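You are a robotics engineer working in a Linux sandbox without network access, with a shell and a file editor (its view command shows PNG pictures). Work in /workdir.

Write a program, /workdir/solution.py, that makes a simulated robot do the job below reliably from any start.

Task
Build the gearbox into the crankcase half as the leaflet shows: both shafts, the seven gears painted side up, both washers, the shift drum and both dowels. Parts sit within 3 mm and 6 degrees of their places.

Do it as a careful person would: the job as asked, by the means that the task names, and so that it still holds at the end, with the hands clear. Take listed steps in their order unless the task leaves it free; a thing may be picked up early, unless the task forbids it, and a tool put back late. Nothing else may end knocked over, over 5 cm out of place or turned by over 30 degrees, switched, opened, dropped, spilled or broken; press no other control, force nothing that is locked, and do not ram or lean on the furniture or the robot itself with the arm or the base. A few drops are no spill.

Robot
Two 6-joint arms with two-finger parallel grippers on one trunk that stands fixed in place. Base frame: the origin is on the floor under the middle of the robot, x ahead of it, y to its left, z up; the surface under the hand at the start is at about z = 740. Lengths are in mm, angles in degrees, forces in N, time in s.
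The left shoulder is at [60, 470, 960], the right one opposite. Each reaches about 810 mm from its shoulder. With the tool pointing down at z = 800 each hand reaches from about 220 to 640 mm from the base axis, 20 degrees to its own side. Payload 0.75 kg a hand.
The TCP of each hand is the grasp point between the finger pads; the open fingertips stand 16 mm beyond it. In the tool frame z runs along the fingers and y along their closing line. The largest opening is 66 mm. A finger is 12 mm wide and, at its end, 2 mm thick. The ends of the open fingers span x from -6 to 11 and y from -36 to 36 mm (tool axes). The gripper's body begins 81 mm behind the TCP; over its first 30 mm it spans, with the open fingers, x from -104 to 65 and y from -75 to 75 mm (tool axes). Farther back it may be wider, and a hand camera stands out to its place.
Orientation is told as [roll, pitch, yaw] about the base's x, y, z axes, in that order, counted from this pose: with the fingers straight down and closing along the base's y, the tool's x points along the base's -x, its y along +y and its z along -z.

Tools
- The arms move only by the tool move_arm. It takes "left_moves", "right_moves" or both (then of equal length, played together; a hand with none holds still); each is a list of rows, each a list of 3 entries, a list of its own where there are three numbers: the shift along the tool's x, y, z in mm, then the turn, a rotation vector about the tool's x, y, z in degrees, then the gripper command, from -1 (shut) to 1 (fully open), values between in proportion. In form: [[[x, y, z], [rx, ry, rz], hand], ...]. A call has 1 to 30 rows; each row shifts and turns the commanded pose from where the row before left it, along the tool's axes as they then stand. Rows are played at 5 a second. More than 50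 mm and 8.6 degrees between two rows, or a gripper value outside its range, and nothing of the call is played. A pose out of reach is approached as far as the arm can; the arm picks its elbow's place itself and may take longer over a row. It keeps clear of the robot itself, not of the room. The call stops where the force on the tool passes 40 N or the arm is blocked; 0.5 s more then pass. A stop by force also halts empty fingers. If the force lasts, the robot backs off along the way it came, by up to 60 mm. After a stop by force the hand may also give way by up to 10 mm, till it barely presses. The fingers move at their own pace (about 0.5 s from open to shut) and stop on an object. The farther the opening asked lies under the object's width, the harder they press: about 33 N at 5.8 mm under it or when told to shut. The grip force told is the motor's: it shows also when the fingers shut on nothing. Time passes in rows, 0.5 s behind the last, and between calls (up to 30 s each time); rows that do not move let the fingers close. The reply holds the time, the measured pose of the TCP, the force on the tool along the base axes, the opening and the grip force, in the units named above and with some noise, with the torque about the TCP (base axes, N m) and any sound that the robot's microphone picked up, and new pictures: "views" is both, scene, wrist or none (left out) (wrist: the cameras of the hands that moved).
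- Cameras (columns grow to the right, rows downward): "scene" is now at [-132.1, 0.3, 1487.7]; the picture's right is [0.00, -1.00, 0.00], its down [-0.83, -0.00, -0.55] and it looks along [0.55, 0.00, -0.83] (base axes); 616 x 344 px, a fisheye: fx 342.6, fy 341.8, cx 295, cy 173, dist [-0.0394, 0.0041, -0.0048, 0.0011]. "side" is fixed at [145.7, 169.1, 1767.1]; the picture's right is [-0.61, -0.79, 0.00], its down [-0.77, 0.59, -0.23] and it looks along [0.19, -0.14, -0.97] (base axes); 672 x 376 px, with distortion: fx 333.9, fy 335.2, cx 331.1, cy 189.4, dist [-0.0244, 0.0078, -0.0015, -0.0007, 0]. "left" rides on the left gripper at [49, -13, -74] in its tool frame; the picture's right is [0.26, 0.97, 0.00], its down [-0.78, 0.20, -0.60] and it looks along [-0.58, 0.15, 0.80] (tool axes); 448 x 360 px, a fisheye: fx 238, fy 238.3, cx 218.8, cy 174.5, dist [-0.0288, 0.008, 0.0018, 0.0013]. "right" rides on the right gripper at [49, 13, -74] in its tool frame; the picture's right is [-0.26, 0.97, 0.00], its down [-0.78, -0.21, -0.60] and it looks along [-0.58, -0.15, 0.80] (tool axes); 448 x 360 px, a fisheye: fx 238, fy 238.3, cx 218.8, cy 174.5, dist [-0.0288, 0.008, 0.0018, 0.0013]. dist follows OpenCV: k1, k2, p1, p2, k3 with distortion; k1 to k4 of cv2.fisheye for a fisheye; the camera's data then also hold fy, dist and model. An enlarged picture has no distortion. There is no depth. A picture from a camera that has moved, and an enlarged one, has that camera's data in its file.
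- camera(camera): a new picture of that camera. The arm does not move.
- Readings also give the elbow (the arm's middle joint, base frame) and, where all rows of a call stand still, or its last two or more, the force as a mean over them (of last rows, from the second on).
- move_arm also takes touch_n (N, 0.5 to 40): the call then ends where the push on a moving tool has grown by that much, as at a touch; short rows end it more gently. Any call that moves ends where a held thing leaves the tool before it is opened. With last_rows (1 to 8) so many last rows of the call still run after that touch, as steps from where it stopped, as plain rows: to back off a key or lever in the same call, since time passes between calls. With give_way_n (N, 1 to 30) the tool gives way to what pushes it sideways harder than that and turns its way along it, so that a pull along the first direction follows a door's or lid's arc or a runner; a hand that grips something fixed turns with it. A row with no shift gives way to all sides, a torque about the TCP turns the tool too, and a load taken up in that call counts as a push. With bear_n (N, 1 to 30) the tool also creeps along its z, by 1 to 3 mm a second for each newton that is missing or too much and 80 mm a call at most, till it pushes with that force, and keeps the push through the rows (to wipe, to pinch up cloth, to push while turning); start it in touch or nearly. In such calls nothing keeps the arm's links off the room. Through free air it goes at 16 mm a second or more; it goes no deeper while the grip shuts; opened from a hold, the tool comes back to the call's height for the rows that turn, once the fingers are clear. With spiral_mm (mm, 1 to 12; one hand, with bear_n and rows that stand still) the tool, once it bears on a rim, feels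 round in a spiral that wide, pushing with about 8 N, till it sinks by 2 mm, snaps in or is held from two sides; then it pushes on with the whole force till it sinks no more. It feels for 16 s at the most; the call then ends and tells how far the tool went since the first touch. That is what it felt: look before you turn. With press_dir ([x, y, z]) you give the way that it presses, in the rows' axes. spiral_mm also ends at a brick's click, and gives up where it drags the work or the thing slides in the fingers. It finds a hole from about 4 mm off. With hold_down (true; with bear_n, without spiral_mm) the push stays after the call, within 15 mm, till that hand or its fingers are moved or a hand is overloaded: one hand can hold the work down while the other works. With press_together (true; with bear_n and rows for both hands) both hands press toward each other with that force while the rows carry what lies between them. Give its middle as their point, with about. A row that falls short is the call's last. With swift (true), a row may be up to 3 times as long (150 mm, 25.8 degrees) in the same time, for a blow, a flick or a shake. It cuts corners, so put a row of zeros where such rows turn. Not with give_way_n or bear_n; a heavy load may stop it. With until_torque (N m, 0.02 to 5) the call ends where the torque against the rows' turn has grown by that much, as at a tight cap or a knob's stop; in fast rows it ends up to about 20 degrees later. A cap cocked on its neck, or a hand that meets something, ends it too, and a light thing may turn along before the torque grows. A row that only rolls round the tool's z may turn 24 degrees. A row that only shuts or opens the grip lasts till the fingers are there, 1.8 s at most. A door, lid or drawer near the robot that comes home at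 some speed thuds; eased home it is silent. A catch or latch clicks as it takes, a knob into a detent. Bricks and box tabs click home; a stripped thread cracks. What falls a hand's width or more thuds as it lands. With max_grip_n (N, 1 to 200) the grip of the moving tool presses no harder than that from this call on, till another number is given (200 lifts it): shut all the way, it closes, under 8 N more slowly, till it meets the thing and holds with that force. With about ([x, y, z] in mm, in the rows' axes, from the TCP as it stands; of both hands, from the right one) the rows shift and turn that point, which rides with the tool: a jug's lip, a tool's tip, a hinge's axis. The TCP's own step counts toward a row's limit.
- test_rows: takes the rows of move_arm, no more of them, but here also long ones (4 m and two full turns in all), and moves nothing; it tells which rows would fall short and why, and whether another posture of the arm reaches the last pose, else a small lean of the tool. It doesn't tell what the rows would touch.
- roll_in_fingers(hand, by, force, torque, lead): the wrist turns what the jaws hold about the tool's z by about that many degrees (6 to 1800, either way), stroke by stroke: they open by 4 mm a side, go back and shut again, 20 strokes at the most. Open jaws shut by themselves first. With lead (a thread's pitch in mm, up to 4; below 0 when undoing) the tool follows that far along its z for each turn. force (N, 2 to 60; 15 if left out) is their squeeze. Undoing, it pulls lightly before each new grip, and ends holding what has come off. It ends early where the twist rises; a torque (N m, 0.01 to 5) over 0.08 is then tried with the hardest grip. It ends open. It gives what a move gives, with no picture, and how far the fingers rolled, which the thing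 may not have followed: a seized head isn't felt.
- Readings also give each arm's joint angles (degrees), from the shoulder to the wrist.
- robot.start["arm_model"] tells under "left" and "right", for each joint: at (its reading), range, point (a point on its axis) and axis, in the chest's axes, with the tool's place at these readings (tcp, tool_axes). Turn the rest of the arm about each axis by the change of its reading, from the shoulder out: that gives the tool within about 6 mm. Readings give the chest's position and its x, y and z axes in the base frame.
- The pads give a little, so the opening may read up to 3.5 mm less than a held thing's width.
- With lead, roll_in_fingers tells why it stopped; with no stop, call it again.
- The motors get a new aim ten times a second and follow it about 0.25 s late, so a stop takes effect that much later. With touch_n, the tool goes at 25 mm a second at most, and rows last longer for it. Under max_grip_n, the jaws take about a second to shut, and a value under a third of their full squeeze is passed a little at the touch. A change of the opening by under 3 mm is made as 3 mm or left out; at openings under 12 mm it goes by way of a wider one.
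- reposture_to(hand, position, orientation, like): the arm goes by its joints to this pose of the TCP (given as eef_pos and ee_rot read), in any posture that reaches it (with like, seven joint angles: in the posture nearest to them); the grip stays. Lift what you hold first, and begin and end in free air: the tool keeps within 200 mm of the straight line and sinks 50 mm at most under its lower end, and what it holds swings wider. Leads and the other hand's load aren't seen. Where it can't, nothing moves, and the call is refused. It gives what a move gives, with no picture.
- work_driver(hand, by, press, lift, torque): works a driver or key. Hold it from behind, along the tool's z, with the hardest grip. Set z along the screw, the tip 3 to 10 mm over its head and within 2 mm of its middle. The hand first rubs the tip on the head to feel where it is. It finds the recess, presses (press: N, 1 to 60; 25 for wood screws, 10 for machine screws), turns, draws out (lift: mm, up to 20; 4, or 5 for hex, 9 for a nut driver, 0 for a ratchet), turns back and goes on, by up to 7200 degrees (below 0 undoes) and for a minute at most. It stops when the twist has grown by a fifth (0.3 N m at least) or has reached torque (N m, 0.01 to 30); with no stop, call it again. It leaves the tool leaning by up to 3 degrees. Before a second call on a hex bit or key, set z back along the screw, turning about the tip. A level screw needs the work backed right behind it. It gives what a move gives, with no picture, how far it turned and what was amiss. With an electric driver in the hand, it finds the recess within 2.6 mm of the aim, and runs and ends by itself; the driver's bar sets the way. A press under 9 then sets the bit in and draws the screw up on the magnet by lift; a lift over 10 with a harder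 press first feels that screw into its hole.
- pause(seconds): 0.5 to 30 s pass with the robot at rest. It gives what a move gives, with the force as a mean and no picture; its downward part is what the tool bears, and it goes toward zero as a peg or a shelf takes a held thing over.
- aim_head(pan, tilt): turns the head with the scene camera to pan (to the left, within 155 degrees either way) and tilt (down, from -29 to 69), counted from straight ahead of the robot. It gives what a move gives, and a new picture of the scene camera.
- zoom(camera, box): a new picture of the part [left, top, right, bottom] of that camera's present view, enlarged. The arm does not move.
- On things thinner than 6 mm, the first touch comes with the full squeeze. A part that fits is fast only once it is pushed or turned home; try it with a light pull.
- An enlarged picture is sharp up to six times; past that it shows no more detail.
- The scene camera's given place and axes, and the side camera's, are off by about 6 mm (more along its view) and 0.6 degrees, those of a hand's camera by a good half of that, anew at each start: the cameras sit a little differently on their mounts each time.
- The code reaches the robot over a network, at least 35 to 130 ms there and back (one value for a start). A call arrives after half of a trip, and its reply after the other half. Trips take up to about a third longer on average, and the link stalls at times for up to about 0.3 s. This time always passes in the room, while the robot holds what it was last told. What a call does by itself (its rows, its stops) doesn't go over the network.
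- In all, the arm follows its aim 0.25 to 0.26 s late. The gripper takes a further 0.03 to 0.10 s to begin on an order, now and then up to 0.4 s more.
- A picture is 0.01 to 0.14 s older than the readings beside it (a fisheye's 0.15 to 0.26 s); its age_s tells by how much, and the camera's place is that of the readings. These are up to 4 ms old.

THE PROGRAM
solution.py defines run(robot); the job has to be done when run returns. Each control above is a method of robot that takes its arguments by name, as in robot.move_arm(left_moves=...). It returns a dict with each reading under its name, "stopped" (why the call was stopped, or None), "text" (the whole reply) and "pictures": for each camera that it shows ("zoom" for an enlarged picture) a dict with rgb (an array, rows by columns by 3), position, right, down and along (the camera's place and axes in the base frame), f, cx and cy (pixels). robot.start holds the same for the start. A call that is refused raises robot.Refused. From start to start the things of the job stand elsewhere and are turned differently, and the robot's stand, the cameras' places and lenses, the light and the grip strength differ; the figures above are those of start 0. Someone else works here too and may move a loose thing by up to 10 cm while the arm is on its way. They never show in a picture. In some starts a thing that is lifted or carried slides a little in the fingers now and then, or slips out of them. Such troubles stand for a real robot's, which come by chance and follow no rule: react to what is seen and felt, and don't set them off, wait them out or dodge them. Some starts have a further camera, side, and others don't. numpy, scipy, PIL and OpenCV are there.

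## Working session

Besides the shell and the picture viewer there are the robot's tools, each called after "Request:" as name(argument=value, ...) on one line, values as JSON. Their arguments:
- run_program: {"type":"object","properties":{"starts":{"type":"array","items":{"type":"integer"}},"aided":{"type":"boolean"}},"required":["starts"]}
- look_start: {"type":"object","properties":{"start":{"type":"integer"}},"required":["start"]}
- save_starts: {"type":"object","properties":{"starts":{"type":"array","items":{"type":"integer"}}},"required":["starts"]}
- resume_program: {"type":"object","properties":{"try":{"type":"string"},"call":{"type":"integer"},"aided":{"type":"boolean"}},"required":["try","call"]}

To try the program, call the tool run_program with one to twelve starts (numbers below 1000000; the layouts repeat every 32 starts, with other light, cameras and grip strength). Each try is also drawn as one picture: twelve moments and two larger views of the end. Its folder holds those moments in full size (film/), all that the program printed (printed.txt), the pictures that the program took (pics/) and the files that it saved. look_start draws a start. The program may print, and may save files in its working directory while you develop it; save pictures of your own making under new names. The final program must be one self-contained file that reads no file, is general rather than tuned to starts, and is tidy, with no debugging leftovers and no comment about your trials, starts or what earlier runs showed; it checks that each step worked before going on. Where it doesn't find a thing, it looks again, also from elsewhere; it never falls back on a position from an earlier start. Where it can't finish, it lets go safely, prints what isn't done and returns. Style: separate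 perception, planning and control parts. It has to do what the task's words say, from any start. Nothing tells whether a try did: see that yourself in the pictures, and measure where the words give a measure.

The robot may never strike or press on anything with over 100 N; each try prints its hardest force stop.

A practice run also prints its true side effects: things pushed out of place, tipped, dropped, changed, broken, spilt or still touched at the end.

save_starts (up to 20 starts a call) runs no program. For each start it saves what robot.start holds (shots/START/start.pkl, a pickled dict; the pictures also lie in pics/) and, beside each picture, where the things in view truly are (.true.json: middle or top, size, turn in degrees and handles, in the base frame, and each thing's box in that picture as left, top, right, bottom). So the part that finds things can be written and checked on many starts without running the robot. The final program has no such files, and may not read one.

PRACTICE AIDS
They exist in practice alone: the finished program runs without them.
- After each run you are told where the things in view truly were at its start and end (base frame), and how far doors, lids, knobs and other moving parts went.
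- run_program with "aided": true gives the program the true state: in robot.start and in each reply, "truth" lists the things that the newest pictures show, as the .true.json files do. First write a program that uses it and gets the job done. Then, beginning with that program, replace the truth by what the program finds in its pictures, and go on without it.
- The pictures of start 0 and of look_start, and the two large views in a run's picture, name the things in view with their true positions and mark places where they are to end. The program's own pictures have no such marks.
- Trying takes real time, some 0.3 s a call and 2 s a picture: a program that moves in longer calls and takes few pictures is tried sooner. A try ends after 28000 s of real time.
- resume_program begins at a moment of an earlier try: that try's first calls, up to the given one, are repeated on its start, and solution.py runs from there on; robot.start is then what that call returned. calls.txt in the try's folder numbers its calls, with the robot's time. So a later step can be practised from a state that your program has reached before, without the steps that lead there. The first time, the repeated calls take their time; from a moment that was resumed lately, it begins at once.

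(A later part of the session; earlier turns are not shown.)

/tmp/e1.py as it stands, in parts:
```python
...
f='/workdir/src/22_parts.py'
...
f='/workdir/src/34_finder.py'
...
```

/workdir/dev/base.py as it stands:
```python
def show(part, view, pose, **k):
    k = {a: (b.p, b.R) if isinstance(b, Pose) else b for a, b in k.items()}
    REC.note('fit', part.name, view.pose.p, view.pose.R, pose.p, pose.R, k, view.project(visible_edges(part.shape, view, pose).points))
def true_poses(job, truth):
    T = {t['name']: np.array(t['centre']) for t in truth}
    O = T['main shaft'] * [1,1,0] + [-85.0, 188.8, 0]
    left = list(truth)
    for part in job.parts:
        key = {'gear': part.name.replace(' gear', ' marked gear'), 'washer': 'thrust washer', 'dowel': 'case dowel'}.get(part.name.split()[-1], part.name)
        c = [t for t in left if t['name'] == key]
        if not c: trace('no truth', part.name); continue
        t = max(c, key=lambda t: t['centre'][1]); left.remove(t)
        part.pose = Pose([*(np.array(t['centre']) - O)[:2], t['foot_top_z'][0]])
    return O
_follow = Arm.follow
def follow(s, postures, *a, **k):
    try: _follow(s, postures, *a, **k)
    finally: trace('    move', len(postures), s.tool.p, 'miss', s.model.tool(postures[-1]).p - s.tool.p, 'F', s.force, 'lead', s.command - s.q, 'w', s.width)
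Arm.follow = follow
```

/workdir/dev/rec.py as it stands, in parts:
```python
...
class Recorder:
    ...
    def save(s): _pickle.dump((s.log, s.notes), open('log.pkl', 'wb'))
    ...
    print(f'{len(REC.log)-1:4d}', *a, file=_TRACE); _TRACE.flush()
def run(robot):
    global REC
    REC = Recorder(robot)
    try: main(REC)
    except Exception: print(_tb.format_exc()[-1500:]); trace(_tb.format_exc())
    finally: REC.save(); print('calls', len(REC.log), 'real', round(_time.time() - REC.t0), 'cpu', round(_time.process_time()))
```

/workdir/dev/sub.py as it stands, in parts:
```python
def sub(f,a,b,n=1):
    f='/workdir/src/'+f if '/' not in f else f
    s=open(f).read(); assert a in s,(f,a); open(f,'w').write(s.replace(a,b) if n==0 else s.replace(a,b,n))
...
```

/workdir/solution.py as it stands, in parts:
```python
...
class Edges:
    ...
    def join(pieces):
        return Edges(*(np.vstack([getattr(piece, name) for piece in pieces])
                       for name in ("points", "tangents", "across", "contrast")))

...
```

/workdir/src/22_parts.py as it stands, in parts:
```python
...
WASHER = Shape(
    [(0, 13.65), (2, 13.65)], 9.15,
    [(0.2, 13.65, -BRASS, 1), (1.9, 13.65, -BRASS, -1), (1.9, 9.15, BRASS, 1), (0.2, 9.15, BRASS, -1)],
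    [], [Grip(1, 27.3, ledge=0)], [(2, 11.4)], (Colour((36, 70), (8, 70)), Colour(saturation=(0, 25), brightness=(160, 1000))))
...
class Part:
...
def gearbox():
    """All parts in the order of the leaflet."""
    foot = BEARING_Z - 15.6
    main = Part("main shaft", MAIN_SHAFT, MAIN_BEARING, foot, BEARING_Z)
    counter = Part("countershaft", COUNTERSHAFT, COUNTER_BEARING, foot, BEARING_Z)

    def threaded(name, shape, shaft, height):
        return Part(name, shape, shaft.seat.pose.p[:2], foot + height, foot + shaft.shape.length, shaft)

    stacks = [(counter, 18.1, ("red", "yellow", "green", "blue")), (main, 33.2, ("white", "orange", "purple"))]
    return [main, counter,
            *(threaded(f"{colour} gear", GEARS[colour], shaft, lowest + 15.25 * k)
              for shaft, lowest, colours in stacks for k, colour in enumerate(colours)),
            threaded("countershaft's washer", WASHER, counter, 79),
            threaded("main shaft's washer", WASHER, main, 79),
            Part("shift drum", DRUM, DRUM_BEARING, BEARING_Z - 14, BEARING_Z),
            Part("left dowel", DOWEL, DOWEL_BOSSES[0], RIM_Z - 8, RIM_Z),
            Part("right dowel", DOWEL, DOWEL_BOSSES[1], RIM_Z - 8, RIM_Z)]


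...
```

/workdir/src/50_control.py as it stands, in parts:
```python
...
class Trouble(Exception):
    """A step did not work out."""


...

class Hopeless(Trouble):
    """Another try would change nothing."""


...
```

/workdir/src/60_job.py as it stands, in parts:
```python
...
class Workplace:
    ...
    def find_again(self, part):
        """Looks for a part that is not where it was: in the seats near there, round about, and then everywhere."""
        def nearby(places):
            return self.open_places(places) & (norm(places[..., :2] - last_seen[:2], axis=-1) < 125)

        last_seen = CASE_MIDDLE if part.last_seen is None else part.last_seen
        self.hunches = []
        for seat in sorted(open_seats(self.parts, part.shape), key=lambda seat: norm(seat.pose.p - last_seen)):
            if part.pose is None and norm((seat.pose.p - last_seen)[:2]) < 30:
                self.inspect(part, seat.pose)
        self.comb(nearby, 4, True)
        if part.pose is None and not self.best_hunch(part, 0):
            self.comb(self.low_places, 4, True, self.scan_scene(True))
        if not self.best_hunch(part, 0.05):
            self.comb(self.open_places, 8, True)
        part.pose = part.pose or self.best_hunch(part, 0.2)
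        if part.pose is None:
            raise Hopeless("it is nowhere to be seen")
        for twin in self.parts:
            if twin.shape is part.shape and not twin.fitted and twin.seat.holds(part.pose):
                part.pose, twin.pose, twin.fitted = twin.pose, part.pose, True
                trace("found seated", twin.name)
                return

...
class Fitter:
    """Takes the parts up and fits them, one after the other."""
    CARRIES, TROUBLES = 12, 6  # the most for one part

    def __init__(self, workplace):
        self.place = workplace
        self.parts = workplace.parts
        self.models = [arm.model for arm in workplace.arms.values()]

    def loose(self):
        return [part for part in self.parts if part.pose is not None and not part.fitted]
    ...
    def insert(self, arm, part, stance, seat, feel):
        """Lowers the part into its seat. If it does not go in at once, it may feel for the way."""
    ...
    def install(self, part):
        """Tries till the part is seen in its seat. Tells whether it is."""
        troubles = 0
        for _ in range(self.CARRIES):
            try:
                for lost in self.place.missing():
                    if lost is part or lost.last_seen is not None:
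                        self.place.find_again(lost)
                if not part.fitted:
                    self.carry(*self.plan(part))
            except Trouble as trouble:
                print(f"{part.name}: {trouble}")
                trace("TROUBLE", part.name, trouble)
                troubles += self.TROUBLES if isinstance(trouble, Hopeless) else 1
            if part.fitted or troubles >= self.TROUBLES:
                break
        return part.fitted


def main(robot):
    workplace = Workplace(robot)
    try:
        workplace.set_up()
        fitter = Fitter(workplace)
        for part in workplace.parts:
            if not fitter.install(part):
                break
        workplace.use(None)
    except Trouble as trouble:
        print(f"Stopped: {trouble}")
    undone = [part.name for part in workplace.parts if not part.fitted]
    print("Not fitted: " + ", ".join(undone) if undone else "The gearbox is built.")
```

```bash
cd /workdir; ls view | head -80; ls runs | head -20; grep -h " seated " runs/02[0-9]_start*/trace.txt | awk '{n=""; for(i=3;i<=NF;i++){ if($i ~ /^[0-9]+$/){a=$i;b=$(i+1);c=$(i+2);break} n=n" "$i}; printf "%s %.2f %s\n", n, a/(b+0.01), c}' | sed 's/.* \(shaft\|gear\|washer\|drum\|dowel\|countershaft\) /\1 /' | sort | awk '{k=$1; s[k]=s[k]" "$2"/"$3} END{for(k in s) print k, substr(s[k],1,230)}'
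```

```text
a.png
b.png
c.png
d1.png
d2.png
d3.png
e1.png
f10.png
fits.png
h11.png
h12.png
h13.png
map.png
mont0.png
mont1.png
mont2.png
mont3.png
o0.png
o1.png
pics.png
v0.png
v1.png
v2.png
v7.png
003_start0
004_start0
005_start0
005_start32
006_start0
007_start0
008_start0
009_start0
010_start0
011_start0
012_start0
012_start1
012_start32
013_start0
013_start18
013_start28
013_start6
014_start0
014_start20
014_start24
drum  0.52/0.4 0.53/0.59 0.53/0.78 0.56/0.61 0.59/0.64 0.65/0.56 0.66/0.39 0.69/0.72 0.71/0.52 0.80/0.74 0.81/0.26 0.82/0.29 0.83/0.46 0.86/0.33 0.96/0.0
washer  0.00/0.0 0.12/0.0 0.17/0.02 0.48/0.38 0.75/0.58 0.77/0.61 0.78/0.57 0.78/0.58 0.78/0.59 0.79/0.43 0.79/0.55 0.81/0.56 0.83/0.56 0.86/0.58 0.87/0.48 0.88/0.51 0.89/0.45 0.89/0.47 0.90/0.49 0.91/0.51 0.92/0.44 0.93/0.55 0.94/0.58 0
shaft  0.49/0.16 0.79/0.33 0.81/0.33 0.82/0.33 0.82/0.34 0.84/0.3 0.84/0.4 0.85/0.26 0.85/0.33 0.85/0.34 0.86/0.34 0.86/0.38 0.86/0.42 0.87/0.33 0.88/0.3 0.88/0.34 0.89/0.25 0.89/0.43 0.89/0.43 0.90/0.41 0.90/0.42 0.90/0.42 0.90/0.42 0.
dowel  0.23/0.24 0.27/0.39 0.49/0.38 0.49/0.7 0.51/0.62 0.53/0.09 0.55/0.7 0.56/0.77 0.57/0.79 0.60/0.16 0.62/0.69 0.65/0.57 0.66/0.78 0.67/0.77 0.72/0.79 0.73/0.7 0.73/0.78 0.78/0.75 0.79/0.39 0.80/0.78 0.81/0.74 0.84/0.49 0.85/0.6 0.8
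gear  0.11/0.0 0.13/0.08 0.13/0.17 0.15/0.11 0.16/0.04 0.17/0.0 0.19/0.04 0.20/0.31 0.24/0.29 0.30/0.21 0.32/0.3 0.49/0.45 0.60/0.36 0.60/0.57 0.61/0.25 0.62/0.43 0.63/0.03 0.64/0.41 0.64/0.54 0.65/0.52 0.67/0.1 0.68/0.49 0.70/0.38 0.7
countershaft  0.22/0.13 0.47/0.12 0.76/0.34 0.80/0.34 0.80/0.34 0.80/0.38 0.81/0.19 0.84/0.36 0.84/0.37 0.86/0.33 0.86/0.34 0.86/0.35 0.86/0.37 0.87/0.35 0.87/0.37 0.88/0.36 0.89/0.36 0.89/0.38 0.90/0.35 0.90/0.36 0.90/0.37 0.90/0.37 0.91/0.37
```

```bash
cd /workdir; ls start0 start0/pics; ls runs/003_start0 runs/003_start0/pics | head -30; ls /workdir; for f in runs/02[0-9]_start*/trace.txt; do grep -A1 " seated " $f | grep -v "^--" | grep -v "  move" | paste - - 2>/dev/null >/dev/null; done; grep -H " seated " runs/02[0-9]_start*/trace.txt | awk '{for(i=4;i<=NF;i++){ if($i ~ /^[0-9]+$/){a=$i;b=$(i+1);break}} if (a/(b+0.01)<0.55) print}' | cut -c6-170
```

```text
start0:
pics

start0/pics:
000_left.json
000_left.png
000_right.json
000_right.png
000_scene.json
000_scene.png
000_side.json
000_side.png
runs/003_start0:
calls.txt
film
film.png
pics
printed.txt
solution.py

runs/003_start0/pics:
000_left.json
000_left.png
000_right.json
000_right.png
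000_scene.json
000_scene.png
000_side.json
000_side.png
003_scene.json
003_scene.png
004_zoom.json
004_zoom.png
005_zoom.json
005_zoom.png
006_zoom.json
006_zoom.png
007_zoom.json
007_zoom.png
008_zoom.json
008_zoom.png
009_zoom.json
__pycache__
dev
pics
runs
shots
solution.py
src
src_old1
src_old2
src_old3
src_old4
src_old5
src_old6
src_old7
start0
view
020_start37/trace.txt: 532 seated shift drum 148 278 0.78 [1.11 0.64 1.94] [-0.01 -0.01  1.  ]
020_start53/trace.txt: 690 seated right dowel 47 95 0.38 [-0.3   0.04  0.66] [ 0. -0.  1.]
020_start63/trace.txt: 567 seated left dowel 50 95 0.09 [ 0.33  0.18 -0.22] [-0.   -0.01  1.  ]
021_start13/trace.txt:1141 seated purple gear 29 59 0.45 [ 2.05 -0.01 14.64] [ 0.02 -0.    1.  ]
021_start13/trace.txt:1372 seated main shaft's washer 0 0 0.0 [0. 0. 0.] [0. 0. 1.]
021_start13/trace.txt:1452 seated main shaft's washer 6 51 0.0 [-0.17  0.7  59.01] [0. 0. 1.]
021_start3/trace.txt: 635 seated orange gear 16 66 0.29 [-0.68  0.21 -0.08] [-0.  0.  1.]
021_start3/trace.txt: 775 seated purple gear 13 64 0.31 [-0.01 -0.01 26.26] [ 0. -0.  1.]
021_start3/trace.txt: 965 seated main shaft's washer 22 46 0.38 [ 0.83  0.94 29.05] [ 0. -0.  1.]
022_start25/trace.txt: 309 seated countershaft 22 98 0.13 [-0.37  0.25 -1.04] [ 0. -0.  1.]
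022_start4/trace.txt: 234 seated main shaft 66 135 0.16 [ 0.24  0.6  -1.13] [ 0. -0.  1.]
022_start4/trace.txt: 379 seated countershaft 21 45 0.12 [-0.79 -0.02 -0.98] [0. 0. 1.]
022_start4/trace.txt: 447 seated red gear 15 116 0.08 [ 0.02 -0.23 -0.93] [ 0. -0.  1.]
022_start4/trace.txt: 605 seated yellow gear 11 104 0.0 [-0.66  0.61 -0.62] [-0.01  0.01  1.  ]
022_start4/trace.txt: 829 seated yellow gear 19 109 0.0 [-0.04 -0.05 -0.2 ] [ 0.01 -0.01  1.  ]
022_start4/trace.txt: 888 seated yellow gear 13 103 0.17 [0.38 0.32 0.01] [0.01 0.   1.  ]
022_start4/trace.txt: 990 seated yellow gear 15 102 0.11 [ 0.09  0.29 -0.43] [0. 0. 1.]
022_start4/trace.txt:1067 seated green gear 30 99 0.21 [-0.48  0.89 26.28] [-0.    0.02  1.  ]
022_start4/trace.txt:1112 seated green gear 35 111 0.3 [ 0.26 -0.31 38.39] [ 0. -0.  1.]
022_start4/trace.txt:1556 seated blue gear 12 64 0.04 [-0.72  0.3   0.66] [-0.  0.  1.]
022_start4/trace.txt:1670 seated blue gear 5 32 0.04 [ 0.01 -0.15 -1.12] [ 0. -0.  1.]
022_start4/trace.txt:2998 seated countershaft's washer 8 47 0.02 [-0.04 -0.08 52.35] [-0. -0.  1.]
022_start4/trace.txt:3816 seated left dowel 42 83 0.62 [0.04 0.07 0.76] [-0. -0.  1.]
022_start4/trace.txt:3847 seated right dowel 53 97 0.7 [-0.21  0.52  0.54] [-0.   -0.01  1.  ]
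023_start68/trace.txt: 691 seated right dowel 36 74 0.7 [0.08 0.08 0.08] [ 0. -0.  1.]
023_start70/trace.txt: 583 seated shift drum 138 267 0.4 [-0.29  0.12  0.94] [-0. -0.  1.]
023_start70/trace.txt: 621 seated left dowel 17 74 0.24 [-0.02 -0.02  0.18] [-0.  0.  1.]
023_start70/trace.txt: 759 seated left dowel 27 99 0.39 [0.   0.48 7.96] [ 0.01 -0.02  1.  ]
023_start74/trace.txt: 594 seated shift drum 113 213 0.59 [0.39 0.13 0.91] [-0.  0.  1.]
```

```bash
cd /workdir; cat runs/003_start0/calls.txt | cut -c1-150 | head -30; python3 - <<'E'
from PIL import Image
import glob
fs=sorted(glob.glob('/workdir/runs/003_start0/pics/*zoom.png'))
ims=[Image.open(f) for f in fs]
print([(f[-12:],i.size) for f,i in zip(fs,ims)])
W=Image.new('RGB',(1600,200*((len(ims)+4)//5)))
for k,i in enumerate(ims):
    j=i.copy(); j.thumbnail((320,200)); W.paste(j,(k%5*320,k//5*200))
W.save('/workdir/view/a.png')
E
```

```text
1 2.0 s move_arm
2 3.8 s move_arm
3 5.0 s aim_head
4 5.0 s zoom
5 5.1 s zoom
6 5.2 s zoom
7 5.3 s zoom
8 5.3 s zoom
9 5.4 s zoom
10 5.5 s zoom
11 8.4 s move_arm
12 8.5 s camera
13 8.6 s zoom
14 8.6 s zoom
15 8.7 s zoom
16 8.8 s zoom
17 8.9 s zoom
[('004_zoom.png', (616, 616)), ('005_zoom.png', (616, 616)), ('006_zoom.png', (616, 616)), ('007_zoom.png', (616, 616)), ('008_zoom.png', (616, 616)), ('009_zoom.png', (616, 616)), ('010_zoom.png', (616, 616)), ('013_zoom.png', (448, 448)), ('014_zoom.png', (448, 448)), ('015_zoom.png', (448, 448)), ('016_zoom.png', (448, 448)), ('017_zoom.png', (448, 448))]
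```

View /workdir/view/a.png

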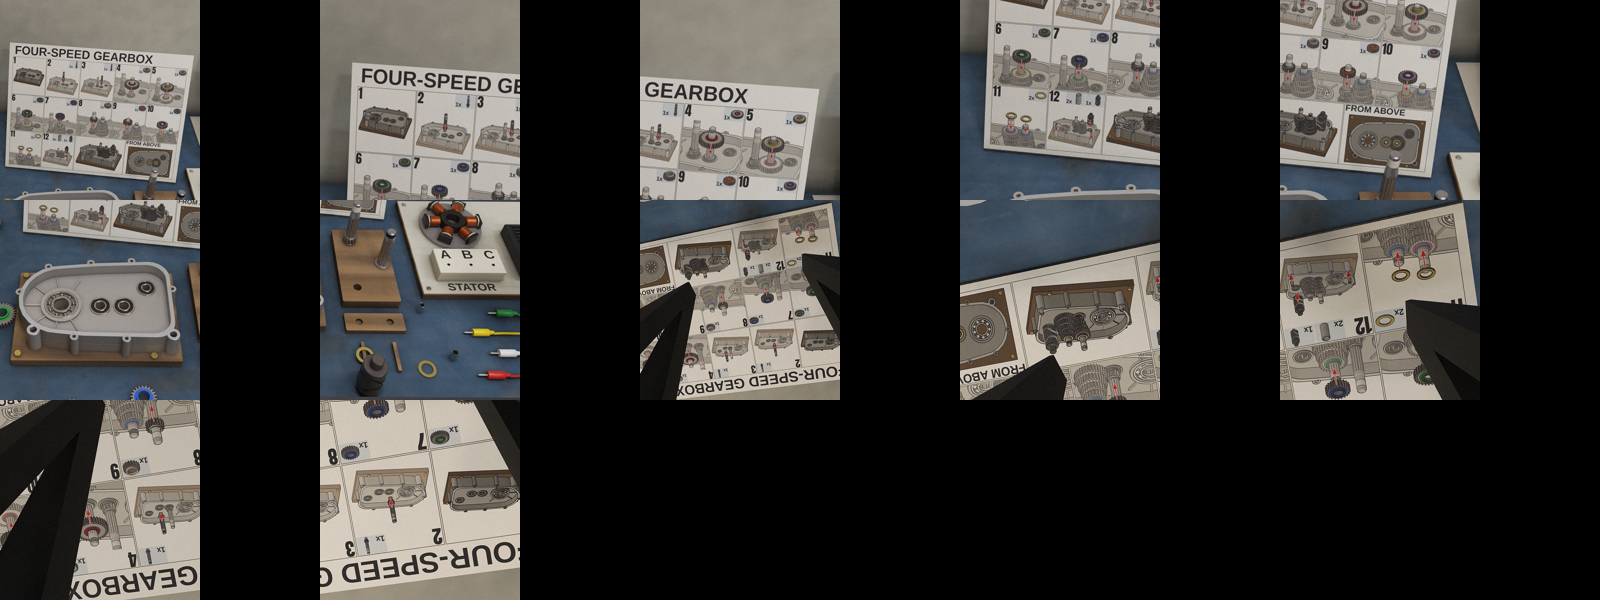

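```bash
cd /workdir; for d in runs/02[34]_start*; do echo $d $(tail -1 $d/printed.txt) $(tail -1 $d/calls.txt); done; cat dev/sub.py
```

```text
runs/023_start68 calls 693 real 1046 cpu 155 692 1037.9 s move_arm
runs/023_start70 calls 1083 real 2494 cpu 922 1082 1923.5 s move_arm
runs/023_start74 calls 664 real 1059 cpu 187 663 972.0 s move_arm
runs/023_start76 calls 876 real 2555 cpu 1011 875 2111.5 s move_arm
runs/023_start82 calls 798 real 1588 cpu 378 797 1434.4 s move_arm
runs/023_start93 calls 563 real 841 cpu 129 562 821.8 s move_arm
runs/024_start102 calls 648 real 1261 cpu 160 647 896.7 s move_arm
runs/024_start108 calls 514 real 1144 cpu 167 513 826.0 s move_arm
runs/024_start114 calls 701 real 1453 cpu 171 700 1026.6 s move_arm
runs/024_start75 calls 585 real 1083 cpu 108 584 804.7 s move_arm
runs/024_start87 calls 617 real 1197 cpu 120 616 825.3 s move_arm
runs/024_start90 calls 718 real 1316 cpu 120 717 1018.2 s move_arm
def sub(f,a,b,n=1):
    f='/workdir/src/'+f if '/' not in f else f
    s=open(f).read(); assert a in s,(f,a); open(f,'w').write(s.replace(a,b) if n==0 else s.replace(a,b,n))
def cut(f,start,end,new):
    """replaces from start up to (not including) end"""
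    f='/workdir/src/'+f if '/' not in f else f; s=open(f).read(); i=s.index(start); j=s.index(end,i+1) if end else len(s)
    open(f,'w').write(s[:i]+new+s[j:])
```

```bash
cd /workdir; python3 - <<'E'
import sys; sys.path.insert(0,'dev')
from sub import *
sub('22_parts.py','''            threaded("countershaft's washer", WASHER, counter, 79),
            threaded("main shaft's washer", WASHER, main, 79),
''','''            threaded("main shaft's washer", WASHER, main, 79),
            threaded("countershaft's washer", WASHER, counter, 79),
''')
sub('50_control.py','''    """A step did not work out."""
''','''    """A step did not work out. It uses up this many of a part's tries."""
    tries = 1
''')
sub('50_control.py','''class Hopeless(Trouble):
    """Another try would change nothing."""
''','''class Vanished(Trouble):
    """A search of the whole bench did not turn the part up."""
    tries = 4
''')
sub('60_job.py','raise Hopeless(','raise Vanished(')
sub('60_job.py','troubles += self.TROUBLES if isinstance(trouble, Hopeless) else 1','troubles += trouble.tries')
sub('60_job.py','CARRIES, TROUBLES = 12, 6','CARRIES, TROUBLES = 16, 8')
sub('/workdir/dev/rec.py','> 3000','> 5000')
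E
cat > dev/final.py <<'E'
import re,glob,sys
out=[]
for f in sorted(glob.glob('/workdir/src/*.py')):
    for l in open(f):
        if re.match(r'\s*(trace|show)\(',l): continue
        out.append(l)
s=''.join(out).replace('def main(robot):','def run(robot):')
open(sys.argv[1] if len(sys.argv)>1 else '/workdir/solution.py','w').write(s)
for n,l in enumerate(s.split('\n')):
    if len(l)>120: print(n+1,len(l),l.strip()[:60])
E
python3 dev/final.py /tmp/final.py; python3 -m pyflakes /tmp/final.py; dev/mk.sh dev/base.py
```

```text
423 125 for z, radius, tangents in [(0, tips - 1.5, out), (11.9, tip
499 127 [], [Grip(1, 27.3, ledge=0)], [(2, 11.4)], (Colour((36, 70),
1234 122 return sample(view.tint(side.colours), view.project(origins[
1285 131 for yaw, tilt in grid([-6, -3, 0, 3, 6], [0]) if flat else g
1708 121 best = plan_aside(takes(pose, goal, 57), relief, spare_seats
2214 123 view = self.view_of(hull[hull[:, 2] > middle[2]], middle + (
2345 126 return min(norm((other.middle - place)[:2]) for place in (pa
2362 122 clearing = gain > 2 and plan_clearing(self.models, self.plac
2502 125 options = [(seat_stance(arm.model, relief, seat, grasp), sea
python3.13: No module named pyflakes
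```

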